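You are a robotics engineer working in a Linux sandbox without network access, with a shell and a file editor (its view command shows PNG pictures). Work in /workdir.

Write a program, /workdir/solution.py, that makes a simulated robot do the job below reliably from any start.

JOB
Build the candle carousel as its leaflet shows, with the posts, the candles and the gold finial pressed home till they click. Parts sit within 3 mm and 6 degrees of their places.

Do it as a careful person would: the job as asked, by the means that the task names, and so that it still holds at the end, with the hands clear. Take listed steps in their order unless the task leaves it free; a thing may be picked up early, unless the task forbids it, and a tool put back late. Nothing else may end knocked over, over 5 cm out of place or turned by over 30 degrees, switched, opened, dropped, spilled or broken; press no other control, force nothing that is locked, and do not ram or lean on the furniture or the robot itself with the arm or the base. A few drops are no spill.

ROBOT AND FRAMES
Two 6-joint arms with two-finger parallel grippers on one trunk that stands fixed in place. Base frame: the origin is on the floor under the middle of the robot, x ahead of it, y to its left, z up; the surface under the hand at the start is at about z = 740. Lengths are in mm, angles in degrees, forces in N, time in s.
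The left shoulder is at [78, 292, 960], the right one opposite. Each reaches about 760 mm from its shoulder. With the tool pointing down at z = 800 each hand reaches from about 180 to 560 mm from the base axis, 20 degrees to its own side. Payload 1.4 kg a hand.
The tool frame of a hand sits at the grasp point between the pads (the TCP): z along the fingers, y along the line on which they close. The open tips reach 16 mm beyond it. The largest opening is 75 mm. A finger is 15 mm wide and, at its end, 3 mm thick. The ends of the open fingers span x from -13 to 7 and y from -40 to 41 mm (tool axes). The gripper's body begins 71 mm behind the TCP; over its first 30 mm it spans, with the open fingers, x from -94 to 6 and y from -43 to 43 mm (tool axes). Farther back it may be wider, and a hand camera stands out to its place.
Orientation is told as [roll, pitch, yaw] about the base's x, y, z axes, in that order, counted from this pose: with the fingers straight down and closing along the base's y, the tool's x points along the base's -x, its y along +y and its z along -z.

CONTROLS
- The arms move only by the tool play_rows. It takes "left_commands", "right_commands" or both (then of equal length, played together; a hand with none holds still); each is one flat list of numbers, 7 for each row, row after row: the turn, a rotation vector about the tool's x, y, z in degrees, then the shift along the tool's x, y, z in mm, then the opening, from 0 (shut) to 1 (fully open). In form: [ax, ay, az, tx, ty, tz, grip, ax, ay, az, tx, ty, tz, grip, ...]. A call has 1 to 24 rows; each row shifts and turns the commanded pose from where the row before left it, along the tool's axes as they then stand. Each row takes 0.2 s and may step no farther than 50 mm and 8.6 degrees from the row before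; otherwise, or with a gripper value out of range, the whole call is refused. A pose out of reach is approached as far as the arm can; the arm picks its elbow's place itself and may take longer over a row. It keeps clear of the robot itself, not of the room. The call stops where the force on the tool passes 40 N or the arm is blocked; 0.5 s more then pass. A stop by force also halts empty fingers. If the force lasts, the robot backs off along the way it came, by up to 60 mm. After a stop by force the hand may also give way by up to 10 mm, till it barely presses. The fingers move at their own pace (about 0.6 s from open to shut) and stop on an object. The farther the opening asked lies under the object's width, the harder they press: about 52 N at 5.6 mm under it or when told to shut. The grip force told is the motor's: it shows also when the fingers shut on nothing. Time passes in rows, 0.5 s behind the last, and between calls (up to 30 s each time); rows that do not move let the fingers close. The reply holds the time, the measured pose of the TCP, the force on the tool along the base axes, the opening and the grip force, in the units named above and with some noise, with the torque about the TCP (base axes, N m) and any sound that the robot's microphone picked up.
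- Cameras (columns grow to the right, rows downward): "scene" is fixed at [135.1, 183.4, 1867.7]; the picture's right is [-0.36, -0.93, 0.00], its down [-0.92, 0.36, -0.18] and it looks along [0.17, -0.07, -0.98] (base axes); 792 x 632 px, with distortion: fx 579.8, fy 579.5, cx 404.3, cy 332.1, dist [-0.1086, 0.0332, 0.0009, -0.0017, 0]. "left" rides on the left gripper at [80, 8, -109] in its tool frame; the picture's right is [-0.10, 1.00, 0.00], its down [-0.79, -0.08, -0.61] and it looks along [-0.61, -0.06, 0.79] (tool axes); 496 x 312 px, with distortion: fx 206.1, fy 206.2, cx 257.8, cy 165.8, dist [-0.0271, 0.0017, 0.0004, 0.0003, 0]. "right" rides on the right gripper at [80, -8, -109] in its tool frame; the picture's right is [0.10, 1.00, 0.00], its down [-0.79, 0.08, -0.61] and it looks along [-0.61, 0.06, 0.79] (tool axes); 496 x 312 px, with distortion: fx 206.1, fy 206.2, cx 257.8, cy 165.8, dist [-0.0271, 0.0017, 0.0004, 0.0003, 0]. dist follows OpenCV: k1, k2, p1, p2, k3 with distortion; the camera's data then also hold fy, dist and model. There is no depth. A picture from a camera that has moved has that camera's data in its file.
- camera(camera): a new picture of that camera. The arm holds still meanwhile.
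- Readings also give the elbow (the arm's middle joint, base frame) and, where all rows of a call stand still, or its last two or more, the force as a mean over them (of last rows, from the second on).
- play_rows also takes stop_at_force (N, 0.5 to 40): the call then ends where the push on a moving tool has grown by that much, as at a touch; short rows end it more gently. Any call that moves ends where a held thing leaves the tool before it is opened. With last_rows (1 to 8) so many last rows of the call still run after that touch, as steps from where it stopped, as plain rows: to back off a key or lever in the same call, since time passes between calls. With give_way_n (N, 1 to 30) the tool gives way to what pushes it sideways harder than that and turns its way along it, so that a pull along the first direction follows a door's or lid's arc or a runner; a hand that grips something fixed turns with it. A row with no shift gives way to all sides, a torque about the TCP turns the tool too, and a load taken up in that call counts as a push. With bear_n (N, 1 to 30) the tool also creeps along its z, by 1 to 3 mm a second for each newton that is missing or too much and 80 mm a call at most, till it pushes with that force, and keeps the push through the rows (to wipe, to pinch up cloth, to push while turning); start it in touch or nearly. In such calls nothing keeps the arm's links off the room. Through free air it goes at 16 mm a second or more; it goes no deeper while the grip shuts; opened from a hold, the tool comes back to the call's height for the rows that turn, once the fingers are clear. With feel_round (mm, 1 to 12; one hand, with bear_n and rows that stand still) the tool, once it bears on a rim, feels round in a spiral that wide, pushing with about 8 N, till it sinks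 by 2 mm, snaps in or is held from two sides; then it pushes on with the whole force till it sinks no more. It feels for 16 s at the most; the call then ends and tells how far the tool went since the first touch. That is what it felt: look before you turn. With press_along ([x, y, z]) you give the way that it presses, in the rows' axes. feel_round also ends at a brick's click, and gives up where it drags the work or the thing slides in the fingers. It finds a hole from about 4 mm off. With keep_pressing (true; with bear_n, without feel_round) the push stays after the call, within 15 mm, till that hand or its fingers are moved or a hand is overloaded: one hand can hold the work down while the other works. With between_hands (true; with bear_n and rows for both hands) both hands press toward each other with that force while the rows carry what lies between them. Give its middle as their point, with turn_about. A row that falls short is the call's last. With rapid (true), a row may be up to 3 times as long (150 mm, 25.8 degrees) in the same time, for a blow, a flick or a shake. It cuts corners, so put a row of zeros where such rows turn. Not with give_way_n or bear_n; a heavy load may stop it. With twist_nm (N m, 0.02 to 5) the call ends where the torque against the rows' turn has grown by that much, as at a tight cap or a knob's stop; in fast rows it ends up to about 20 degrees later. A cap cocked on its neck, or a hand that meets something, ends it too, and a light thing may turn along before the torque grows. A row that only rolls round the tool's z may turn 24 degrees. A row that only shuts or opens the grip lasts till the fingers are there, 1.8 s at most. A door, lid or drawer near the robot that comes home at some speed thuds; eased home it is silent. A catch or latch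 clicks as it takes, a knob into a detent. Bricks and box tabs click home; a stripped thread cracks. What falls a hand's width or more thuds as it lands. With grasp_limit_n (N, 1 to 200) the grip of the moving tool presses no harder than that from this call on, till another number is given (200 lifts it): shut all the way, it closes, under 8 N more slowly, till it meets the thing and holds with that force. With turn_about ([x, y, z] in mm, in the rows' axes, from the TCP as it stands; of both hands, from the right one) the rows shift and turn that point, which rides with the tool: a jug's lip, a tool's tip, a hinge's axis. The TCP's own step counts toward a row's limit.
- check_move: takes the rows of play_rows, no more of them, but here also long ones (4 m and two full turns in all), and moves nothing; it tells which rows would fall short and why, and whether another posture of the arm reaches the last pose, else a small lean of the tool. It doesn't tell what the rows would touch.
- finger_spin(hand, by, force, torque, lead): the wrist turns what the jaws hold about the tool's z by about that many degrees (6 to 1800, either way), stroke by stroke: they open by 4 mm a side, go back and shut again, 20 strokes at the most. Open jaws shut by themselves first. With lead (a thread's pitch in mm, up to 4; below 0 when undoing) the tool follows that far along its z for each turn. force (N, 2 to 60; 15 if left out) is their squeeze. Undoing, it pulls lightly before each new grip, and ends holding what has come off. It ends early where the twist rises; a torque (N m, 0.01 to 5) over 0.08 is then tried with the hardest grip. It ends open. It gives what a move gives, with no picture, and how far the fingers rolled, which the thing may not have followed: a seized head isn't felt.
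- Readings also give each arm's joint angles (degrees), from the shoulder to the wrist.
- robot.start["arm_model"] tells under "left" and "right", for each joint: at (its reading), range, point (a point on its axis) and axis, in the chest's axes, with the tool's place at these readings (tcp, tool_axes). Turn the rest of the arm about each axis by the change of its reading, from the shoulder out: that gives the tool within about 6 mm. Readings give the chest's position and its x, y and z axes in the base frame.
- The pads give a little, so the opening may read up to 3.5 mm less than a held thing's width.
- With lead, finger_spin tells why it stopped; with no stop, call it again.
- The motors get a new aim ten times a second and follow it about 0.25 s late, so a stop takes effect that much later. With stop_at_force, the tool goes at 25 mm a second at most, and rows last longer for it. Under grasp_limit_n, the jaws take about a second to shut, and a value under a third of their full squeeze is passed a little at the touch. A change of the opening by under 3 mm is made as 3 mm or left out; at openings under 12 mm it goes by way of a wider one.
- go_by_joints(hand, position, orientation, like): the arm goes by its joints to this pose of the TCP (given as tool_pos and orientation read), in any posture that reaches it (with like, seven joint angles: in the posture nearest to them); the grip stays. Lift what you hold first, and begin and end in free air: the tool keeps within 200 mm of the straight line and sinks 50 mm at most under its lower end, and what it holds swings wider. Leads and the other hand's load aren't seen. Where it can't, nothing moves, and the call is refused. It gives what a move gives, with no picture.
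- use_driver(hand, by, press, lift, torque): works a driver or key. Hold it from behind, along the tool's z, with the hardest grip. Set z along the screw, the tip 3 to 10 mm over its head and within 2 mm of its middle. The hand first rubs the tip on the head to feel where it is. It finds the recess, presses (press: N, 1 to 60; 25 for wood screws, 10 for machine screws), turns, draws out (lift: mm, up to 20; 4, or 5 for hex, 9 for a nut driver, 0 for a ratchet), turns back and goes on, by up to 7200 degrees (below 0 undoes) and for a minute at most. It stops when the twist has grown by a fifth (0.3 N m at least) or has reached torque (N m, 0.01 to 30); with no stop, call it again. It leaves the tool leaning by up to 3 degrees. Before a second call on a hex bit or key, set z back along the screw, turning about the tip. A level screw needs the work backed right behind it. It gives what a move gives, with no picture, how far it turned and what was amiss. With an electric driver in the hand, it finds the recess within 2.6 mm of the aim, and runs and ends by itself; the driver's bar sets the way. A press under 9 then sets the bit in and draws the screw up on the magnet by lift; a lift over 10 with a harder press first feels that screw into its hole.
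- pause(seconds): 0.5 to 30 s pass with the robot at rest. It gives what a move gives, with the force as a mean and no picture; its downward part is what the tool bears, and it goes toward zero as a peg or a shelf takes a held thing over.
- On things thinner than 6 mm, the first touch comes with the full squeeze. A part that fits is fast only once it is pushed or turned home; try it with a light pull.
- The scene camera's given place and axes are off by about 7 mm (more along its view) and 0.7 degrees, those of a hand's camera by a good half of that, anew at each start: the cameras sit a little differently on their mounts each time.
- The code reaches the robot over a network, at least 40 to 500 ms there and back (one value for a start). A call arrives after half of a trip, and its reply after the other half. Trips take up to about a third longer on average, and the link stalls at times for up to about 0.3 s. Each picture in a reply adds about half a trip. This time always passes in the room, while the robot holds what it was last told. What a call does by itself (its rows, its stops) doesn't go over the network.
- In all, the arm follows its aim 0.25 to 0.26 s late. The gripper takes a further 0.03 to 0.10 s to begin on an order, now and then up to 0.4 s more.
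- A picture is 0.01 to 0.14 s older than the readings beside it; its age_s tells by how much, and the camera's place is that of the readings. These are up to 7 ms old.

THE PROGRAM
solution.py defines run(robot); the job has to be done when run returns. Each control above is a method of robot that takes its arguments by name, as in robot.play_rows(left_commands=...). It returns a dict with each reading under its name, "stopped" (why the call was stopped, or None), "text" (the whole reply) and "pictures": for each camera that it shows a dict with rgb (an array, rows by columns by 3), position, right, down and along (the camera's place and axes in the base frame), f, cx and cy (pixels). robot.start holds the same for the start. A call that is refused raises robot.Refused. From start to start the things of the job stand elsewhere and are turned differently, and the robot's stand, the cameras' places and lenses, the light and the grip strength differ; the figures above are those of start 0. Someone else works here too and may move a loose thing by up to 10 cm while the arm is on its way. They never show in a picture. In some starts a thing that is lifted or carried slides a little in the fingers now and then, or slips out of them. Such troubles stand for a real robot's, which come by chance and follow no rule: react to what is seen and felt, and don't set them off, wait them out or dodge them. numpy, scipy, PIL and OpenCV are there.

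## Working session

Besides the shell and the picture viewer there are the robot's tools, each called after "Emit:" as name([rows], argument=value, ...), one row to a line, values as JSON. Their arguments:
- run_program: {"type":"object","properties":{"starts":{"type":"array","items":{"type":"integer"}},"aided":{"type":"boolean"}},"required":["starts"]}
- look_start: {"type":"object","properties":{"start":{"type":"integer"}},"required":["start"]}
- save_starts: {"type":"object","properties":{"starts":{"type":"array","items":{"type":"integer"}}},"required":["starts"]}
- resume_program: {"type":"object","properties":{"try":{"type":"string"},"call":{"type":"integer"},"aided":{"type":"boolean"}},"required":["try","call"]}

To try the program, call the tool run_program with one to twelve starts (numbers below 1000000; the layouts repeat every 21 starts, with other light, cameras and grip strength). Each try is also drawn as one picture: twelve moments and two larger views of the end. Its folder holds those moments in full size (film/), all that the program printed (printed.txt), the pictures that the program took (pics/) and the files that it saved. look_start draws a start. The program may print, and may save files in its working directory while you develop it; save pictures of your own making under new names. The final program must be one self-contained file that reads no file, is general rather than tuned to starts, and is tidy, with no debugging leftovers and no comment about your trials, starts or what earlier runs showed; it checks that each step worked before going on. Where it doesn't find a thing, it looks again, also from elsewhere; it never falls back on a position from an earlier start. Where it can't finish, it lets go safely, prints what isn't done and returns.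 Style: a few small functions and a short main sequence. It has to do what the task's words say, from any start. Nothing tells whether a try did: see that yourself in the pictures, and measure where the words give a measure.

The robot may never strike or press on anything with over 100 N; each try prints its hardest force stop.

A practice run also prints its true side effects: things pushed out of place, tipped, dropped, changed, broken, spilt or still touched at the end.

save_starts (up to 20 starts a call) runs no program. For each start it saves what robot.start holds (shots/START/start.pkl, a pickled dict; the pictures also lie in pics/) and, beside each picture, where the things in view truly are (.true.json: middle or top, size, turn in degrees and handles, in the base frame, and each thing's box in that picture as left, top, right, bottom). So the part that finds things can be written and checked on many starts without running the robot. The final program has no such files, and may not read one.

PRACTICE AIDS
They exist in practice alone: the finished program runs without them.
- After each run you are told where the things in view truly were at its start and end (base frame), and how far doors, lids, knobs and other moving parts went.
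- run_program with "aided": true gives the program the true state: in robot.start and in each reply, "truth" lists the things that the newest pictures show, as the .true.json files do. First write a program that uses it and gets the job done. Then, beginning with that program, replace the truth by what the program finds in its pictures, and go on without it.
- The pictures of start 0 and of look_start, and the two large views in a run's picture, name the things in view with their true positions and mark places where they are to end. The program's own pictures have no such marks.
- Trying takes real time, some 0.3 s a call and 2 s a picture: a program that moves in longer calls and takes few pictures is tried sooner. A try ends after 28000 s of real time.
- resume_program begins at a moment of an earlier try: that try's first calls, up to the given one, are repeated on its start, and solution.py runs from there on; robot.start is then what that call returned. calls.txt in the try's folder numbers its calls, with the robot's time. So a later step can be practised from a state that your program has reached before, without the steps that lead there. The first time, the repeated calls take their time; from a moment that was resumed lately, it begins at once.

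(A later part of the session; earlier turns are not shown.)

```bash
cd /workdir && cat src/a_geom.py src/b_shape.py src/c_parts.py src/d_vision.py src/e_fit.py
```

```text
from collections import Counter, namedtuple
from contextlib import suppress
from functools import cached_property, lru_cache
from itertools import product

import cv2
import numpy as np
from scipy.ndimage import gaussian_filter, gaussian_filter1d, maximum_filter
from scipy.sparse.csgraph import dijkstra
from scipy.spatial import ConvexHull, cKDTree

TABLE = 740.0
UP = np.array([0.0, 0.0, 1.0])
DEG = np.pi / 180


# ---------------------------------------------------------------- poses

def turn(vector):
    return cv2.Rodrigues(np.array(vector, float))[0]


def turn_of(R):
    sine = np.array([R[2, 1] - R[1, 2], R[0, 2] - R[2, 0], R[1, 0] - R[0, 1]]) / 2
    return cv2.Rodrigues(np.ascontiguousarray(R))[0].ravel() if np.trace(R) < 2.999 else sine * (1 + sine @ sine / 6)


def rx(a):
    return turn([a, 0, 0])


def ry(a):
    return turn([0, a, 0])


def rz(a):
    return turn([0, 0, a])


def pose(p, R=np.eye(3)):
    T = np.eye(4)
    T[:3, :3], T[:3, 3] = R, p
    return T


def inv(T):
    return pose(-T[:3, :3].T @ T[:3, 3], T[:3, :3].T)


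def carry(T, points):
    return np.asarray(points) @ T[:3, :3].T + T[:3, 3]


def nudged(T, v):
    """T shifted by v[:3] and turned about its origin by v[3:], both along the parent's axes."""
    return pose(T[:3, 3] + v[:3], turn(v[3:]) @ T[:3, :3])


def gap(A, B):
    """The nudge that takes pose A to pose B."""
    return np.r_[B[:3, 3] - A[:3, 3], turn_of(B[:3, :3] @ A[:3, :3].T)]


def lifted(T, height):
    return pose(T[:3, 3] + height * UP, T[:3, :3])


def unit(v):
    return v / (np.linalg.norm(v, axis=-1, keepdims=True) + 1e-12)


def swing(a, b):
    """The smallest rotation that takes direction a to direction b."""
    axis = np.cross(a, b)
    return turn(unit(axis) * np.arctan2(np.linalg.norm(axis), a @ b))


# ---------------------------------------------------------------- shapes

RED, GREEN, WALNUT, PINE, BRASS, BLACK, HOLE, PALE, PLAIN = range(9)


class Shape:
    """Turned bodies (x, y, profile of (r, z, paint)) and convex bodies (corners, paint).

    A profile runs from below, round the outside, to the top. PLAIN surfaces hide what lies
    behind them, but their own outline is not looked for."""

    def __init__(self, lathes=(), hulls=()):
        self.cones = np.array([(x, y, *a[:2], *b[:2], a[2]) for x, y, profile in lathes
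                               for a, b in zip(profile, profile[1:])], float).reshape(-1, 7)
        self.hulls, rims = [], []
        for corners, paint in hulls:
            hull = ConvexHull(np.array(corners, float))
            self.hulls.append((np.unique(hull.equations.round(5), axis=0), paint))
            for face, corner_ids in enumerate(hull.simplices):
                for k in range(3):
                    flat = hull.equations[face, :3] @ hull.equations[hull.neighbors[face, k], :3] > 0.9999
                    if not flat and paint != PLAIN:
                        a, b, c = hull.points[np.roll(corner_ids, -k - 1)]
                        rims.append(np.r_[a, b, c, hull.equations[face, :3], paint])
        self.rims = np.array(rims).reshape(-1, 13)
        ring = np.array([(1, 0), (0, 1), (-1, 0), (0, -1)])
        self.extent = np.vstack([np.c_[c[:2] + c[k] * ring, np.full(4, c[k + 1])] for c in self.cones for k in (2, 4)]
                                + [np.array(corners, float) for corners, _ in hulls])
        self.middle = (self.extent.min(0) + self.extent.max(0)) / 2
        self.radius = np.linalg.norm(self.extent - self.middle, axis=1).max()

    @cached_property
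    def skin(self):
        """Points that cover the surface, a few mm apart."""
        points = [np.c_[np.array(around(int(1.5 * r) + 1, r)) + (x, y), np.full(int(1.5 * r) + 1, z)]
                  for x, y, r0, z0, r1, z1, _ in self.cones
                  for r, z in np.linspace((r0, z0), (r1, z1), int(np.hypot(r1 - r0, z1 - z0) / 5) + 2)]
        for a, b, c in self.rims[:, :9].reshape(-1, 3, 3):
            for share in np.linspace(0, 1, int(np.linalg.norm(c - (a + b) / 2) / 5) + 2):
                points.append(c + share * (np.linspace(a, b, int(np.linalg.norm(b - a) / 5) + 2) - c))
        points = np.vstack(points)
        return points[np.unique((points / 4).round(), axis=0, return_index=True)[1]]

    def cast(self, eye, rays):
        """For unit rays from the eye: distance to the first surface, its paint and its normal."""
        far, paint, normal = np.full(len(rays), np.inf), np.full(len(rays), -1), np.zeros((len(rays), 3))
        if len(self.cones):
            x, y, r0, z0, r1, z1, paints = self.cones.T
            rise = np.where(abs(z1 - z0) < 0.01, 0.01, z1 - z0)
            slope = (r1 - r0) / rise
            ox, oy, r, dr = eye[0] - x, eye[1] - y, r0 + slope * (eye[2] - z0), slope * rays[:, 2:]
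            a = 1 - rays[:, 2:] ** 2 - dr * dr
            b = ox * rays[:, :1] + oy * rays[:, 1:2] - r * dr
            root = b * b - a * (ox * ox + oy * oy - r * r)
            t = (-b - np.sign(rise) * np.sqrt(abs(root))) / np.where(a == 0, 1e-12, a)
            along = (eye[2] + t * rays[:, 2:] - z0) / rise
            t[(root < 0) | (t < 0) | (along < 0) | (along > 1)] = np.inf
            k, far = t.argmin(1), t.min(1)
            hit = np.isfinite(far)
            k = k[hit]
            outward = unit(eye[:2] + far[hit, None] * rays[hit, :2] - self.cones[k, :2])
            paint[hit], normal[hit] = paints[k], unit(np.c_[outward * rise[k, None], (r0 - r1)[k]])
        for planes, hull_paint in self.hulls:
            rate = rays @ planes[:, :3].T
            t = -(planes[:, :3] @ eye + planes[:, 3]) / np.where(rate == 0, 1e-12, rate)
            enter = np.where(rate < 0, t, -np.inf)
            near = enter.max(1)
            hit = (near > 0) & (near < np.where(rate >= 0, t, np.inf).min(1)) & (near < far - 0.05)
            far[hit], paint[hit], normal[hit] = near[hit], hull_paint, planes[enter[hit].argmax(1), :3]
        return far, paint, normal

    def borders(self, eye, step):
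        """Points on the borders of the surfaces that face the eye: place, tangent, inward direction."""
        found = [np.zeros((0, 9))]
        for x, y, r0, z0, r1, z1, paint in self.cones:
            if paint == PLAIN:
                continue
            dr, dz = r1 - r0, z1 - z0
            distance, bearing = np.hypot(eye[0] - x, eye[1] - y), np.arctan2(eye[1] - y, eye[0] - x)
            for r, z, way in ((r0, z0, 1), (r1, z1, -1)):
                a = np.linspace(0, 2 * np.pi, max(8, int(2 * np.pi * r / step)) if r > 0 else 0, endpoint=False)
                a = a[dz * (distance * np.cos(a - bearing) - r) - dr * (eye[2] - z) > 0]
                c, s, one = np.cos(a), np.sin(a), np.ones(len(a))
                found.append(np.c_[x + r * c, y + r * s, z * one, -s, c, 0 * one, way * np.c_[dr * c, dr * s, dz * one]])
            grazing = (r0 + dr / dz * (eye[2] - z0)) / distance if dz > 0 else 1
            count = round(np.hypot(dr, dz) / step)
            if abs(grazing) < 1 and count:
                t = (np.arange(count)[:, None] + 0.5) / count
                for side in (-1, 1):
                    c, s = np.cos(bearing + side * np.arccos(grazing)), np.sin(bearing + side * np.arccos(grazing))
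                    line = np.array([dr * c, dr * s, dz])
                    found.append(np.c_[[x + r0 * c, y + r0 * s, z0] + t * line,
                                       np.tile(np.r_[line, -c, -s, 0], (count, 1))])
        for a, b, c, normal in self.rims[:, :12].reshape(-1, 4, 3):
            count = round(np.linalg.norm(b - a) / step)
            if normal @ (eye - a) > 0 and count:
                t = (np.arange(count)[:, None] + 0.5) / count
                found.append(np.c_[a + t * (b - a), np.tile(np.r_[b - a, c - a], (count, 1))])
        found = np.vstack(found)
        return found[:, :3], unit(found[:, 3:6]), unit(found[:, 6:])


def box(xs, ys, zs):
    return [(x, y, z) for x in xs for y in ys for z in zs]


def around(count, radius):
    return [(radius * np.cos(a), radius * np.sin(a)) for a in np.arange(count) * 2 * np.pi / count]


def blade(angle):
    corners = [(r, side * half, face) for r, half in ((11, 3.5), (69.9, 13)) for side in (-1, 1) for face in (-1, 1)]
    return (corners @ rx(24 * DEG).T + 7.1 * UP) @ rz(angle).T, PINE


SOCKETS = [(78, 0), (-78, 0)]
CUPS = [(58, 62), (58, -62), (-58, 62), (-58, -62)]
PEGS = around(3, 33)
SLOTS = [(x, y) for x in (-60, 0, 60) for y in (-30, 30)]

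SHAPES = {
    "base": Shape(
        [(0, 0, [(102.6, 0.4, WALNUT), (106.4, 6.4, WALNUT), (106.6, 7.5, WALNUT), (104.2, 14.5, WALNUT), (100.5, 20, WALNUT),
                 (11.9, 20, PLAIN), (11.9, 24.6, BRASS), (2.5, 24.6, PLAIN), (2.5, 52, PLAIN), (0, 57, PLAIN)])]
        + [(x, y, [(13.9, 20, PINE), (13.9, 33.1, PINE), (9.3, 33.1, PLAIN), (9.3, 20, PLAIN)]) for x, y in SOCKETS]
        + [(x, y, [(10.75, 20, PLAIN), (10.75, 30.9, BRASS), (7.3, 30.9, PLAIN), (7.3, 20, PLAIN)]) for x, y in CUPS]),
    "turntable": Shape(
        [(0, 0, [(0, 0, PLAIN), (53, 0, PLAIN), (53, 2.1, RED), (53, 7.5, PINE), (8.8, 7.5, PINE), (8.8, 74.3, PINE),
                 (5.95, 74.3, PINE), (5.95, 144.7, PINE), (3.45, 144.7, BRASS), (3.45, 177, BRASS), (1.8, 178.6, BRASS),
                 (0, 178.6, PLAIN)])]
        + [(x, y, [(2.8, 7.5, PINE), (2.8, 17, PLAIN), (0, 17.2, PLAIN)]) for x, y in PEGS]),
    "toadstool": Shape([(0, 0, [(0, 0.2, PLAIN), (9, 0.2, PALE), (9, 25.85, RED), (15, 25.85, RED), (15, 35.5, RED),
                                (11, 42.5, RED), (6.1, 44.4, RED), (0, 46.1, PLAIN)])]),
    "tree": Shape([(0, 0, [(0, 0, PLAIN), (11.75, 0, WALNUT), (11.75, 13.8, GREEN), (15.25, 13.8, GREEN),
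                           (15.25, 23.7, GREEN), (8.9, 30.8, GREEN), (12.9, 30.8, GREEN), (12.9, 39.9, GREEN),
                           (5.8, 46.75, GREEN), (8.95, 46.75, GREEN), (1.2, 61.5, GREEN), (0, 61.5, PLAIN)])]),
    "post": Shape([(0, 0, [(0, 0, PLAIN), (8.95, 0, PINE), (8.95, 29.85, PINE), (6.55, 35.8, PINE), (8.95, 41.75, PINE),
                           (6.55, 47.8, PINE), (8.95, 53.75, PINE), (8.95, 109.7, GREEN), (8.95, 115.8, PINE),
                           (8.95, 129.85, PINE), (3.9, 129.85, PINE), (3.9, 145, PINE), (3, 146, PINE), (0, 146, PLAIN)])]),
    "candle": Shape([(0, 0, [(0, 0.8, RED), (6.95, 0.8, RED), (6.95, 63.8, RED), (1.15, 71.3, PLAIN), (0, 71.3, PLAIN)])]),
    "bridge": Shape([(x, 0, [(r, 13.6, HOLE), (0, 13.6, PLAIN)]) for x, r in ((-78, 5), (0, 7.45), (78, 5))],
                    [(box((-95.85, 95.85), (-13.95, 13.95), (0, 13.5)), GREEN)]),
    "fan": Shape([(0, 0, [(0, 0.2, RED), (14.7, 0.2, RED), (14.7, 23.7, RED), (3.6, 23.7, PLAIN), (3.6, 5, PLAIN)])],
                 [blade(k * np.pi / 4) for k in range(8)]),
    "finial": Shape([(0, 0, [(0, 10, PLAIN), (3.7, 10, PLAIN), (3.7, -0.2, BRASS), (9.3, -0.2, BRASS), (9.3, 9.8, BRASS),
                             (10.5, 13, BRASS), (10.95, 17, BRASS), (10.65, 20.5, BRASS), (6.75, 24.4, BRASS),
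                             (2.9, 27.8, BRASS), (0.9, 33.7, BRASS), (0, 33.7, PLAIN)])]),
    "block": Shape(hulls=[(box((-85, 85), (-52.1, 52.1), (0, 22.4)), PINE)]),
}


@lru_cache(200)
def hand_shape(side, opening):
    """The gripper, in the tool's frame."""
    sign = 1 if side == "left" else -1
    tip = [(5.5, 0, 15), (5.5, 3, 15), (-4, 0, 14), (-4, 2, 14)]
    knee = [(5.5, 0, -14), (5.5, 6.8, -14), (-25, 0, -14), (-25, 2, -14)]
    shin = [(5.5, 0, -50), (5.5, 22.3, -50), (-51, 0, -50), (-51, 8, -50)]
    root = [(5.5, 0, -63), (5.5, 24, -54), (5.5, 25, -63), (-60, 0, -63), (-60, 10, -63)]
    hulls = [(np.array(corners) * [1, way, 1] + [0, way * opening / 2, 0], paint) for way in (-1, 1)
             for corners, paint in ((tip + knee, BLACK), (knee + shin, BLACK), (shin + root, PLAIN),
                                    (box((-94, 5.5), (0, 25), (-71, -63)), PLAIN))]
    hulls.append((box((-94, 5.5), (sign * (opening / 2 - 35), sign * opening / 2), (-76, -64)), PLAIN))
    hulls.append((box((-94, 6), (-43, 43), (-101, -74)), PLAIN))
    hulls.append((box((-75, -13), (-31, 31), (-190, -101)), PLAIN))
    return Shape(hulls=hulls)


# ---------------------------------------------------------------- pictures

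def ramp(x, low, high):
    return np.clip((x - low) / (high - low), 0, 1)


def stated_pose(data):
    left, _, right = np.linalg.svd(np.array([data["right"], data["down"], data["along"]]).T)
    return pose(data["position"], left @ right)


class Picture:
    """A picture, balanced on the grey table, with a map for each paint of how well the pixels match it.

    tints holds the table's colour in this camera's earlier pictures."""

    def __init__(self, data, tints):
        self.focal = np.array([data["f"], data.get("fy", data["f"])])
        self.centre = np.array([data["cx"], data["cy"]]) - 0.5
        self.lens = np.array(data.get("dist", np.zeros(5)), float)
        self.stated = stated_pose(data)
        self.size = np.array(data["rgb"].shape[1::-1])
        rgb = data["rgb"].astype(np.float32)
        grey = self.table_grey(rgb)
        tints.append(grey / grey[1])
        self.rgb = rgb / np.float32(grey[1] * np.median(tints, axis=0))
        self.light = self.rgb ** 2
        hue, sat, val = cv2.split(cv2.cvtColor(self.rgb, cv2.COLOR_RGB2HSV))
        hue = (hue + 60) % 360 - 60
        yellow = ramp(hue, 27, 32) * ramp(hue, 68, 55) * ramp(val, 0.05, 0.16)
        self.paints = np.array([
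            ramp(hue, -22, -12) * ramp(hue, 20, 12) * ramp(sat, 0.3, 0.55) * ramp(val, 0.05, 0.18),
            ramp(hue, 60, 90) * ramp(hue, 175, 155) * ramp(sat, 0.12, 0.28) * ramp(val * sat, 0.02, 0.06),
            ramp(hue, 10, 18) * ramp(hue, 35, 30) * ramp(sat, 0.2, 0.42) * ramp(val, 1.15, 0.95) * ramp(val, 0.04, 0.1),
            yellow * ramp(sat + 0.25 * np.minimum(val, 1), 0.35, 0.5) * ramp(sat + 0.4 * val, 1.2, 1.05),
            yellow * ramp(sat + 0.4 * val, 0.7, 0.98),
            ramp(val, 0.5, 0.25) * ramp(val * sat, 0.16, 0.07),
            ramp(val, 1.0, 0.0),
            ramp(sat, 0.3, 0.15) * ramp(val, 0.3, 0.55),
        ], np.float32)
        self.dark = ramp(val, 0.36, 0.14)

    def table_grey(self, rgb):
        spots = np.mgrid[200:660:10, -500:600:10, TABLE:TABLE + 1].reshape(3, -1).T
        spots = carry(inv(self.stated), spots)
        pixels = self.project(spots[spots[:, 2] > 30])
        pixels = pixels[self.inside(pixels)].astype(int)
        for colours in (rgb[pixels[:, 1], pixels[:, 0]], rgb.reshape(-1, 3)[::7]):
            grey = colours[(colours.max(1) > 85) & (np.ptp(colours, axis=1) < 0.24 * colours.max(1))]
            if len(grey) > 60:
                return np.median(grey, axis=0)
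        return np.float32([170, 170, 170])

    def project(self, points):
        """Pixels of points that are given in the camera's frame."""
        x, y = (points[:, :2] / np.maximum(points[:, 2:], 1)).T
        k1, k2, p1, p2, _ = self.lens
        r = np.minimum(x * x + y * y, 4)
        scale = 1 + k1 * r + k2 * r * r
        return np.c_[x * scale + 2 * p1 * x * y + p2 * (r + 2 * x * x),
                     y * scale + 2 * p2 * x * y + p1 * (r + 2 * y * y)] * self.focal + self.centre

    def rays(self, pixels):
        flat = (np.array(pixels, float).reshape(-1, 1, 2) - self.centre) / self.focal
        flat = cv2.undistortPoints(flat, np.eye(3), self.lens).reshape(-1, 2)
        return unit(np.c_[flat, np.ones(len(flat))])

    def inside(self, pixels, margin=1):
        return ((pixels >= margin) & (pixels <= self.size - 1 - margin)).all(-1)


def look_up(image, pixels, how=cv2.INTER_LINEAR):
    pixels = pixels.astype(np.float32)
    return cv2.remap(image, pixels[..., 0], pixels[..., 1], how, borderMode=cv2.BORDER_REPLICATE)


def first_hit(bodies, rays):
    """Distance, paint and normal of what rays from the camera meet among (shape, pose in the camera)."""
    far, paint, normal = np.full(len(rays), np.inf), np.full(len(rays), -1), np.zeros((len(rays), 3))
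    for shape, T in bodies:
        middle = carry(T, shape.middle)
        near = np.flatnonzero(middle @ middle - np.maximum(rays @ middle, 0) ** 2 < shape.radius ** 2)
        if len(near):
            t, p, n = shape.cast(inv(T)[:3, 3], rays[near] @ T[:3, :3])
            hit = t < far[near]
            far[near[hit]], paint[near[hit]], normal[near[hit]] = t[hit], p[hit], n[hit] @ T[:3, :3].T
    return far, paint, normal


class Outline:
    """The edges that a shape at pose T in the camera should show among the other bodies."""

    def __init__(self, picture, shape, T, others=(), up=None, spacing=2.5):
        step = spacing * np.linalg.norm(carry(T, shape.middle)) / picture.focal[0]
        points, tangents, inward = shape.borders(inv(T)[:3, 3], step)
        seen = carry(T, points)
        keep = picture.inside(picture.project(seen), 3) & (seen[:, 2] > 15)
        points, seen = points[keep], seen[keep]
        tangents, inward = tangents[keep] @ T[:3, :3].T, inward[keep] @ T[:3, :3].T
        rays, distance = unit(seen), np.linalg.norm(seen, axis=1)
        out = unit(np.cross(rays, tangents))
        out *= -np.sign((out * inward).sum(1, keepdims=True)) / picture.focal[0]
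        far, paint, normal = first_hit([(shape, T)], unit(rays - 0.1 * out))
        _, beyond, beyond_normal = first_hit([(shape, T), *others], unit(rays + 0.1 * out))
        shade = (beyond_normal - normal) @ (T[:3, 2] if up is None else up)
        keep = (abs(far - distance) < 3) & (paint != PLAIN) & ((beyond != paint) | (shade > 0.7))
        for side in (-1.5, 2.5):
            keep &= first_hit(others, unit(rays + side * out))[0] > distance - 1
        self.points, self.shaded = points[keep], (beyond == paint)[keep]
        self.paint = np.where(self.shaded, HOLE, paint[keep])
        self.pixels, self.dim = picture.project(seen[keep]), 0.7 * (np.linalg.norm(carry(T, shape.middle)) < 230)
        along = unit(picture.project((seen + 0.1 * tangents)[keep]) - self.pixels)
        across = np.c_[along[:, 1], -along[:, 0]]
        self.normals = across * np.sign((across * (picture.project((seen + distance[:, None] * out)[keep])
                                                   - self.pixels)).sum(1, keepdims=True))

    def contrast(self, picture, pixels, reach):
        """How much better the picture matches each edge's paint just inside these pixels than outside;
        and how well it matches on both sides."""
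        step, both = np.zeros((2, *pixels.shape[:2]), np.float32)
        for paint in np.unique(self.paint):
            ours = self.paint == paint
            sides = [pixels[ours] + way * reach * self.normals[ours, None] for way in (-1, 1)]
            image = -2.7 * picture.rgb[..., 1] if paint == HOLE else picture.paints[paint]
            inner, outer = (look_up(image, side) for side in sides)
            step[ours], both[ours] = inner - outer, np.clip(np.minimum(inner, outer), 0, 1)
            if paint in (RED, GREEN, PINE, BRASS):
                shadow = look_up(picture.dark, sides[0]) - np.maximum(outer, look_up(picture.dark, sides[1]))
                step[ours] += self.dim * np.maximum(shadow, 0)
        return np.clip(1.5 * step, -1, 1), both

    def candidates(self, picture, reach, count=4):
        """For each edge point the likeliest edges along its normal: offsets in pixels, and qualities."""
        offsets = np.arange(-reach - 1.5, reach + 1.6, 0.25)
        lines = self.pixels[:, None] + offsets[:, None] * self.normals[:, None]
        aside = np.c_[self.normals[:, 1], -self.normals[:, 0]][:, None]
        colours = sum(look_up(picture.light, lines + k * aside, cv2.INTER_CUBIC) for k in (-0.7, 0, 0.7)) / 3
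        slope = 4 * np.linalg.norm(gaussian_filter1d(colours, 1.5, axis=1, order=1), axis=2)
        before, here, after = slope[:, :-2], slope[:, 1:-1], slope[:, 2:]
        level = np.sqrt(np.maximum(colours[:, 1:-1].max(2), 1e-3))
        step, both = self.contrast(picture, lines[:, 1:-1], 1.3)
        quality = ((here > before) & (here >= after)) * ramp(here / (level * (0.5 + 1.5 * level)), 0.035, 0.15) \
            * np.maximum(step, 0.3 * both)
        exact = offsets[1:-1] + 0.125 * (before - after) / np.minimum(before - 2 * here + after, -1e-9)
        best = np.argsort(-quality, axis=1)[:, :count]
        quality = np.take_along_axis(quality, best, 1)
        return np.where(quality > 0, np.take_along_axis(exact, best, 1), 0), quality

    def rates(self, picture, T):
        """Pixels that each edge point moves along its normal per unit of nudge to T."""
        arms = self.points @ T[:3, :3].T
        seen = arms + T[:3, 3]
        shift = np.array([((picture.project(seen + 0.1 * axis) - picture.project(seen)) * self.normals).sum(1) * 10
                          for axis in np.eye(3)]).T
        return np.c_[shift, np.cross(arms, shift)]


def slide_to_match(picture, outline, T, spread):
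    """T, changed within its spread so that the whole outline matches the picture best; and how well it does."""
    arm = outline.points.mean(0) @ T[:3, :3].T
    here = picture.project((T[:3, 3] + arm)[None])[0]
    moves = np.array([picture.project((T[:3, 3] + arm + v[:3] + np.cross(v[3:], arm))[None])[0] - here
                      for v in np.eye(6) * 1e-3]).T * 1e3
    in_picture = moves @ spread @ moves.T + np.eye(2) * 0.5
    reach = np.minimum(3.5 * np.sqrt(np.diag(in_picture)), 70).astype(int)
    stride = 1 if reach.prod() < 400 else 2
    shifts = np.mgrid[-reach[0]:reach[0] + 1:stride, -reach[1]:reach[1] + 1:stride].reshape(2, -1).T
    cost = (shifts @ np.linalg.inv(in_picture) * shifts).sum(1)
    shifts, cost = shifts[cost < 14], cost[cost < 14]
    match = outline.contrast(picture, outline.pixels[:, None] + shifts, 2.0)[0].mean(0)
    best = shifts[np.argmax(match - 0.008 * cost)]
    return nudged(T, spread @ moves.T @ np.linalg.solve(in_picture, best) * (reach.max() > 3)), match.max()


def fit_outline(picture, shape, expected, spread, others=(), up=None):
    """Fits a shape that is expected at a pose in the camera, with this covariance, to the picture's edges.

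    Gives None if too little is in view; else the pose, the edges' information matrix and gradient at that
    pose, and the share of the expected edges that was found."""
    outline = Outline(picture, shape, expected, others, up, 4.0)
    if len(outline.points) < 8:
        return None
    T = slide_to_match(picture, outline, expected, spread)[0]
    prior = np.linalg.inv(spread + np.diag([1e-3] * 3 + [1e-7] * 3))
    rates = outline.rates(picture, expected)
    doubt = np.sqrt(np.percentile((rates @ spread * rates).sum(1), 80))
    for reach, widths in ((9, (4, 3, 2.2)), (5, (2.2, 1.6, 1.2)), (3, (1.2, 0.9, 0.7)), (2, (0.6, 0.5, 0.45))):
        if widths[0] > max(2 * doubt, 1.3):
            continue
        outline = Outline(picture, shape, T, others, up)
        if len(outline.points) < 12:
            return None
        offsets, quality = outline.candidates(picture, reach)
        rates = np.c_[outline.rates(picture, T), ~outline.shaded]
        off, step = np.r_[gap(expected, T), 0], np.zeros(7)
        stiffness = np.diag([0.0] * 6 + [1 / EDGE_BIAS ** 2])
        stiffness[:6, :6] = prior
        for width in np.repeat(widths, 2):
            belief = quality * np.exp(-0.5 * ((offsets - (rates @ step)[:, None]) / width) ** 2)
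            belief /= belief.sum(1, keepdims=True) + 0.25
            weight = 1 / (max(width, EDGE_NOISE) ** 2 * (1 + belief.sum() / EDGE_COUNT))
            information = weight * (rates.T * belief.sum(1)) @ rates
            pull = weight * rates.T @ (belief * offsets).sum(1)
            step = np.linalg.solve(information + stiffness, pull - stiffness @ off)
        T = nudged(T, step[:6])
    pull -= information[:, :6] @ step[:6]
    share = information[:6, 6] / (information[6, 6] + stiffness[6, 6])
    telling = 1 - 0.8 * outline.contrast(picture, outline.pixels[:, None], 2.0)[1][:, 0]
    found = (belief.sum(1) > 0.4) @ telling / telling.sum()
    return T, information[:6, :6] - np.outer(share, information[6, :6]), pull[:6] - share * pull[6], found


EDGE_NOISE, EDGE_BIAS, EDGE_COUNT = 0.45, 0.2, 60
```

```bash
cd /workdir && cat src/f_kin.py src/g_world.py src/h_arm.py
```

```text
# ---------------------------------------------------------------- the arms' geometry

SIDES = ("left", "right")
SHOULDERS = {"left": np.array([60.0, 300, 960]), "right": np.array([60.0, -300, 960])}
WRIST_TO_TCP = np.array([44, 0, 166.3])
DOWNWARD = np.diag([-1.0, 1, -1])
JOINT_RANGE = np.array([[-148, -88, -66, -178, -88, -118], [148, 118, 85, -2, 88, 118]]) * DEG
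WRIST_FOLD = 40 * DEG
BACKLASH = np.array([0.16, 0.02, 0, 0, 0.06, 0.03]) * DEG
FRICTION = np.array([0.22, 0.8, 0.45, 0.38, 0.38, 0.45]) * DEG
STIFFNESS = np.array([80, 80, 80, 12, 10, 10]) * 1000.0


def forward(q):
    """The tool's pose from the shoulder at these joint angles."""
    plane, pitch = rz(q[0]), ry(q[1] + q[2] + q[3])
    wrist = plane @ ([20, 0, 0] + ry(q[1])[:, 2] * 264 + ry(q[1] + q[2]) @ [245, 0, 60] - pitch[:, 2] * 74)
    R = plane @ pitch @ rx(q[4]) @ rz(q[5]) @ DOWNWARD
    return pose(wrist + R @ WRIST_TO_TCP, R)


def inverse(T):
    """Joint angles for a pose from the shoulder; the elbow is straight where that lies too far."""
    wrist = T[:3, 3] - T[:3, :3] @ WRIST_TO_TCP
    bearing = np.arctan2(wrist[1], wrist[0])
    M = rz(-bearing) @ T[:3, :3] @ DOWNWARD
    pitch = np.arctan2(M[0, 2], M[2, 2])
    x, z = np.hypot(*wrist[:2]) - 20 + 74 * np.sin(pitch), wrist[2] + 74 * np.cos(pitch)
    span, forearm = np.hypot(x, z), np.hypot(245, 60)
    upper = np.arctan2(x, z) - np.arccos(np.clip((264 ** 2 + span ** 2 - forearm ** 2) / (528 * span), -1, 1))
    elbow = np.arctan2(60, 245) - np.arctan2(z - 264 * np.cos(upper), x - 264 * np.sin(upper)) - upper
    return np.array([bearing, upper, elbow, pitch - upper - elbow, -np.arcsin(np.clip(M[1, 2], -1, 1)),
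                     np.arctan2(M[1, 0], M[1, 1])])


def margin(q):
    """How many degrees the joints stay off their stops, and the wrist from folding too far."""
    return min((q - JOINT_RANGE[0]).min(), (JOINT_RANGE[1] - q).min(), WRIST_FOLD + q[2] - q[3]) / DEG


def deflection(q, force, point):
    """How far the joints' aim must lead for the tool to exert a force at a point of its frame."""
    places = [carry(forward(q + step), point) for step in np.eye(6) * 1e-4]
    return (places - carry(forward(q), point)) @ force * 1e4 / STIFFNESS


def leverage(q):
    """How far ahead of each joint the weight beyond it hangs, in metres."""
    elbow = 0.264 * np.sin(q[1])
    forearm = 0.245 * np.cos(q[1] + q[2]) + 0.06 * np.sin(q[1] + q[2])
    hand = -0.18 * np.sin(q[1] + q[2] + q[3]) * np.cos(q[4])
    return np.array([0, 3.4 * elbow + 2.2 * forearm + 1.4 * hand, 2.2 * forearm + 1.4 * hand, 1.4 * hand, 0, 0])


def facing(yaw, tilt):
    """The tool's axes with the fingers leaning forward from straight down by tilt, toward yaw."""
    return rz(yaw) @ ry(-tilt) @ DOWNWARD


def stride(p, q):
    """About how far the hand goes between two sets of joint angles, in mm."""
    return np.linalg.norm((q - p) * [450, 450, 400, 280, 250, 250], axis=-1)


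def tool_reading(reply, side):
    roll, pitch, yaw = np.array(reply[side + "_orientation"]) * DEG
    return pose(reply[side + "_tool_pos"] - SHOULDERS[side], rz(yaw) @ ry(pitch) @ rx(roll) @ DOWNWARD)


# ---------------------------------------------------------------- what is known of the world

def doubts(shift, tilt=0.0, spin=0.0):
    """Standard deviations of a nudge: shift in mm (one or three), tilt and spin in degrees."""
    return np.r_[np.ones(3) * shift, np.array([tilt, tilt, spin]) * DEG]


def kind(name):
    return name.split()[0]


class World:
    """A Kalman filter over the poses of parts and cameras and the errors of the arms.

    Every frame has a parent, an anchor pose in it and a nudge to that pose, which is part of the state."""

    def __init__(self, start):
        self.state, self.covariance = np.zeros(0), np.zeros((0, 0))
        self.rows, self.parent, self.anchor = {}, {}, {}
        self.joints, self.hands, self.stated_mount = {}, {}, {}
        self.tints = {camera: [] for camera in start["pictures"]}
        for camera, data in start["pictures"].items():
            Picture(data, self.tints[camera])
        self.put("scene camera", None, stated_pose(start["pictures"]["scene"]), doubts(8, 0.7, 0.7))
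        for side in SIDES:
            model = start["arm_model"][side]
            tool = pose(model["tcp"] + 960 * UP, turn(turn_of(np.array(model["tool_axes"]).T @ DOWNWARD)) @ DOWNWARD)
            self.stated_mount[side] = inv(tool) @ stated_pose(start["pictures"][side])
            self.put(side + " shoulder", None, pose(SHOULDERS[side] - 8 * UP, ry(-0.8 * DEG)), doubts([18, 12, 6], 0.5))
            self.reset(side + " offsets", np.array([1, 1, 1, 4, 3.5, 3.5]) * DEG)
            self.reset(side + " sag", np.array([0, 0.5, 0.5, 0.8, 0, 0]) * DEG)
            self.reset(side + " play", PLAY)
            self.put(side, side + " shoulder", np.eye(4), doubts(1.5, 0.2, 0.2))
            self.put(side + " camera", side, self.stated_mount[side], doubts(3.5, 0.4, 0.4))
            self.joints[side] = inverse(tool_reading(start, side))
            self.hands[side] = hand_shape(side, start[side + "_opening"])

    def reset(self, name, deviations):
        if name not in self.rows:
            self.rows[name] = np.arange(6) + len(self.state)
            self.state, self.covariance = np.pad(self.state, (0, 6)), np.pad(self.covariance, (0, 6))
        rows = self.rows[name]
        self.state[rows] = self.covariance[rows] = self.covariance[:, rows] = 0
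        self.covariance[rows, rows] = deviations ** 2

    def loosen(self, name, deviations, pivot=np.zeros(3), axes=np.eye(3)):
        """Doubts a pose more, along some axes; the thing is taken to turn about the pivot, given from its origin."""
        spread = np.kron(np.eye(2), axes) * deviations
        spread[:3, 3:] = np.cross(pivot, spread[3:, 3:].T).T
        self.covariance[np.ix_(self.rows[name], self.rows[name])] += spread @ spread.T

    def put(self, name, parent, local, deviations):
        self.parent[name], self.anchor[name] = parent, local
        self.reset(name, deviations)

    def arm_moved(self, side, joints):
        """Takes new joint angles; the farther the arm went, the less is known of the play in its joints."""
        kept = np.exp(-np.abs(joints - self.joints[side]).max() / (6 * DEG))
        rows = self.rows[side + " play"]
        self.state[rows] *= kept
        self.covariance[rows] *= kept
        self.covariance[:, rows] *= kept
        self.loosen(side + " play", PLAY * np.sqrt(1 - kept ** 2))
        self.joints[side] = joints

    def bend(self, side, q, state):
        part = [state[self.rows[side + name]] for name in (" offsets", " play", " sag")]
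        return part[0] + part[1] + part[2] * leverage(q)

    def pose(self, name, state=None):
        if name is None:
            return np.eye(4)
        state = self.state if state is None else state
        local = nudged(self.anchor[name], state[self.rows[name]])
        if name in SIDES:
            local = forward(self.joints[name] + self.bend(name, self.joints[name], state)) @ local
        return self.pose(self.parent[name], state) @ local

    def relative(self, frame, name, state=None):
        return inv(self.pose(frame, state)) @ self.pose(name, state)

    def solve(self, side, T):
        """Joint readings at which the tool truly has pose T."""
        flange = inv(self.pose(side + " shoulder")) @ T @ inv(nudged(self.anchor[side], self.state[self.rows[side]]))
        q = inverse(flange)
        return q - self.bend(side, q, self.state)

    def tool_at(self, side, q):
        """The tool's true pose at these joint readings."""
        return self.pose(side + " shoulder") @ forward(q + self.bend(side, q, self.state)) \
            @ nudged(self.anchor[side], self.state[self.rows[side]])

    def chain(self, name):
        if name is None:
            return []
        errors = [name + part for part in (" offsets", " play", " sag")] if name in SIDES else []
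        return [name] + errors + self.chain(self.parent[name])

    def sensitivity(self, frame, name, state, about):
        """The nudge from the pose `about` to the pose of name in frame, and its derivative by the state."""
        now = gap(about, self.relative(frame, name, state))
        slope = np.zeros((6, len(state)))
        for block in set(self.chain(frame)) ^ set(self.chain(name)):
            for row in self.rows[block]:
                if self.covariance[row, row] > 0:
                    moved = state.copy()
                    moved[row] += 1e-4
                    slope[:, row] = (gap(about, self.relative(frame, name, moved)) - now) * 1e4
        return now, slope

    def spread(self, frame, name):
        slope = self.sensitivity(frame, name, self.state, self.relative(frame, name))[1]
        return slope @ self.covariance @ slope.T

    def learn(self, frame, name, measured, information, pull):
        """Takes in a measurement of the pose of name in frame."""
        state = self.state
        for _ in range(3):
            off, slope = self.sensitivity(frame, name, state, measured)
            shared = self.covariance @ slope.T
            gain = shared @ np.linalg.inv(np.eye(6) + information @ slope @ shared)
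            before, state = state, self.state + gain @ (pull - information @ (off + slope @ (self.state - state)))
            if np.abs(slope[3:] @ (state - before)).max() < 0.3 * DEG:
                break
        self.state = state
        self.covariance -= gain @ information @ shared.T
        self.covariance = (self.covariance + self.covariance.T) / 2

    def things(self):
        return [name for name in self.parent if kind(name) in SHAPES]

    def shape(self, name):
        return self.hands[name] if name in SIDES else SHAPES[kind(name)]

    def children(self, parent):
        return [name for name in self.things() if self.parent[name] == parent]

    def occupied(self, parent, place):
        return any(np.linalg.norm(self.anchor[name][:3, 3] - place) < 8 for name in self.children(parent))

    def forget(self, name):
        for child in self.children(name):
            self.forget(child)
        del self.parent[name]

    def bodies(self, camera, *but):
        """The shapes of the hands and of all things but some, with their poses in a camera."""
        eye = inv(self.pose(camera))
        return [(self.shape(name), eye @ self.pose(name)) for name in self.things() + list(SIDES) if name not in but]

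    def riders(self, name):
        return [other for other in self.things() if name in self.chain(other)[1:]]

    def fit(self, picture, camera, name):
        """Fits a thing's outline to a picture, near where it is believed to be."""
        return fit_outline(picture, self.shape(name), self.relative(camera, name), self.spread(camera, name),
                           self.bodies(camera, name), self.pose(camera)[2, :3])

    def allow_slip(self, name, times=1.0):
        """Doubts a thing's pose by as much as it may have slid since it was last seen."""
        parent = self.parent[name]
        if parent in SIDES:
            up, across = unit(self.pose(parent)[2, :3] * [1, 0, 1]), np.array([0, 1, 0])
            self.loosen(name, np.r_[1.2 * times ** 1.5, 0.3, 4 * times, np.array([1, 6 * times, 1]) * DEG],
                        -self.anchor[name][:3, 3], np.c_[np.cross(across, up), across, up])
        elif parent is None:
            self.loosen(name, times * doubts([3, 3, 0], 0, 3))
        elif name in ("turntable", "fan"):
            self.loosen(name, times * doubts(0.15, 0.8, 3))

    def observe(self, picture, camera, name):
        """Learns from a thing in a picture. Gives the share of its outline that was found, None if out of view."""
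        firm, spread = self.covariance.copy(), self.spread(camera, name)
        self.allow_slip(name)
        fit = self.fit(picture, camera, name)
        if fit and fit[3] >= FOUND:
            off = gap(fit[0], self.relative(camera, name))
            if evidence(off, self.spread(camera, name), *fit[1:3]) < evidence(off, spread, *fit[1:3]) + 2.5:
                self.covariance = firm
            self.learn(camera, name, *fit[:3])
        else:
            self.covariance = firm
        return fit and fit[3]


def evidence(off, spread, information, pull):
    """How well a measurement agrees with a belief that lies off from it by so much, as a logarithm."""
    blend, slope = np.eye(6) + spread @ information, pull - information @ off
    return (pull + slope) @ off / 2 + (slope @ np.linalg.solve(blend, spread @ slope) - np.linalg.slogdet(blend)[1]) / 2


FOUND = 0.45
PLAY = np.array([0.08, 0.06, 0.07, 0.08, 0.06, 0.1]) * DEG


# ---------------------------------------------------------------- moving an arm

def eased(length, step):
    """The shares of a way for rows of about this step, slowing down at the end."""
    count = int(length / step) + 1
    return np.r_[1:count, count - np.array([0.4, 0.1, 0] if length > 10 * count else [0])] / count


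class Arm:
    """Moves one arm to true poses, making up for the friction, backlash and softness of its joints."""

    def __init__(self, robot, world, side):
        self.robot, self.world, self.side = robot, world, side
        self.motors = inverse(tool_reading(robot.start, side))
        self.slack, self.way = np.zeros(6), np.zeros(6)
        self.lag = np.c_[FRICTION, np.zeros((6, 2))]
        self.doubt = np.array([np.diag([0.2 * f, 0.1 * DEG, 0.25 * DEG]) ** 2 for f in FRICTION])
        self.opening = self.width = 75.0
        self.reply, self.aim, self.clicked = robot.start, None, False
        self.take_stand()

    def pose(self):
        return self.world.pose(self.side)

    def take_stand(self):
        """Makes the pose that the arm is in its aim."""
        reading = tool_reading(self.reply, self.side)
        self.note(self.robot.go_by_joints(hand=self.side, position=list(self.reply[self.side + "_tool_pos"]),
                                          orientation=list(self.reply[self.side + "_orientation"])))
        self.aim, self.way = reading, np.zeros(6)

    def track(self, motors):
        self.slack = np.clip(self.slack - (motors - self.motors), -BACKLASH, BACKLASH)
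        self.motors = motors

    def read(self, tool):
        self.track(inverse(tool))
        self.world.arm_moved(self.side, self.motors + self.slack)

    def listen(self, reply):
        self.clicked |= any(sound in line for line in reply["text"].splitlines() if line.startswith("heard")
                            for sound in ("snap", "click"))
        return reply

    def note(self, reply):
        self.reply, self.width = self.listen(reply), reply[self.side + "_opening"]
        self.read(tool_reading(reply, self.side))
        self.world.hands[self.side] = hand_shape(self.side, round(self.width * 4) / 4)

    def play(self, aims):
        """Sends the tool's aim through these poses, a row for each."""
        rows = []
        for aim in aims:
            start, change = self.aim, gap(self.aim, aim)
            count = int(max(np.linalg.norm(change[:3]) / 49, np.linalg.norm(change[3:]) / (8.4 * DEG))) + 1
            for share in np.arange(1, count + 1) / count:
                step, self.aim = inv(self.aim) @ nudged(start, change * share), nudged(start, change * share)
                rows += [*(turn_of(step[:3, :3]) / DEG), *step[:3, 3], self.opening / 75]
        for first in range(0, len(rows), 7 * 24):
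            commands = [float(v) for v in rows[first:first + 7 * 24]]
            self.note(self.robot.play_rows(**{self.side + "_commands": commands}))
            astray = self.reply["stopped"] or "out of reach" in self.reply["text"]
            if astray:
                break
        reply = self.reply
        if astray:
            self.take_stand()
        return reply

    def grip(self, opening):
        self.opening = opening
        return self.play([self.aim])

    def lag_rates(self, q):
        """What the joints' lag behind their aim depends on: way of motion, a constant, and the weight they bear."""
        return np.c_[self.way, np.ones(6), leverage(q)]

    def follow(self, path, forces=None, point=np.zeros(3), rest=1):
        """Moves the joints through a path of angles, exerting these forces at a point of the tool's frame."""
        links, slack, aims = self.motors + self.slack, self.slack, []
        self.way = np.zeros(6)
        for number, q in enumerate(path):
            moving = np.abs(q - links) > 0.1 * DEG
            self.way, links = np.where(moving, np.sign(q - links), self.way), np.where(moving, q, links)
            aim = q + np.where(self.way, self.way * BACKLASH, -slack) + (self.lag * self.lag_rates(q)).sum(1)
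            if forces is not None:
                aim += deflection(q, forces[number], point)
            aims.append(forward(np.clip(aim, JOINT_RANGE[0] + DEG, JOINT_RANGE[1] - DEG)))
            self.track(links - np.where(self.way, -self.way * BACKLASH, slack))
        return self.play(aims + aims[-1:] * rest)

    def creep(self, joint, angle):
        """Turns one joint slowly by a small angle, while friction holds the others."""
        aim, start = inverse(self.aim) - 0.4 * self.way * self.lag[:, 0], self.motors + self.slack
        self.way = np.eye(6)[joint] * np.sign(angle)
        ends = start + self.way * BACKLASH + (self.lag * self.lag_rates(start)).sum(1)
        first, aims = min(1, 0.11 * DEG / abs(angle)), []
        for share in (0, 0.5, 0.8, 1, 1):
            aim[joint] = ends[joint] + angle * (first + share * (1 - first))
            aims.append(forward(aim))
        return self.play(aims)

    def relax(self):
        """Stops pushing on whatever the hand touches."""
        self.follow([self.motors + self.slack])

    def learn_lag(self):
        """Learns from how far the joints stayed behind their aim after a free move."""
        rates = self.lag_rates(self.motors)
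        surprise = inverse(self.aim) - self.motors - (self.lag * rates).sum(1)
        for joint in np.flatnonzero((self.way != 0) & (np.abs(surprise) < 1.2 * DEG)):
            self.doubt[joint] += np.eye(3) * (0.015 * DEG) ** 2
            shared = self.doubt[joint] @ rates[joint]
            gain = shared / (rates[joint] @ shared + (0.2 * DEG) ** 2)
            self.lag[joint] += gain * surprise[joint]
            self.doubt[joint] -= np.outer(gain, shared)

    def line(self, goal, step):
        """Joint angles on the straight way to a pose."""
        here, end = self.pose(), self.world.solve(self.side, goal)
        return [self.world.solve(self.side, nudged(here, gap(here, goal) * share))
                for share in eased(stride(self.motors, end), step)]

    def move(self, goal, step):
        """A straight move through free air."""
        reply = self.follow(self.line(goal, step))
        self.learn_lag()
        return reply

    def glide(self, stops, step):
        """A move through free air by way of some sets of joint angles."""
        reply = self.follow([p + share * (q - p) for p, q in zip([self.motors, *stops], stops)
                             for share in eased(stride(p, q), step)])
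        self.learn_lag()
        return reply

    def picture(self):
        """A picture from the hand's camera, taken at rest."""
        for _ in range(3):
            data = self.listen(self.robot.camera(camera=self.side))["pictures"][self.side]
            picture = Picture(data, self.world.tints[self.side])
            before = forward(self.motors)
            self.read(pose(-SHOULDERS[self.side]) @ picture.stated @ inv(self.world.stated_mount[self.side]))
            if np.linalg.norm(gap(before, forward(self.motors)) * doubts(1, 200 / DEG, 200 / DEG)) < 1.2:
                break
        return picture
```

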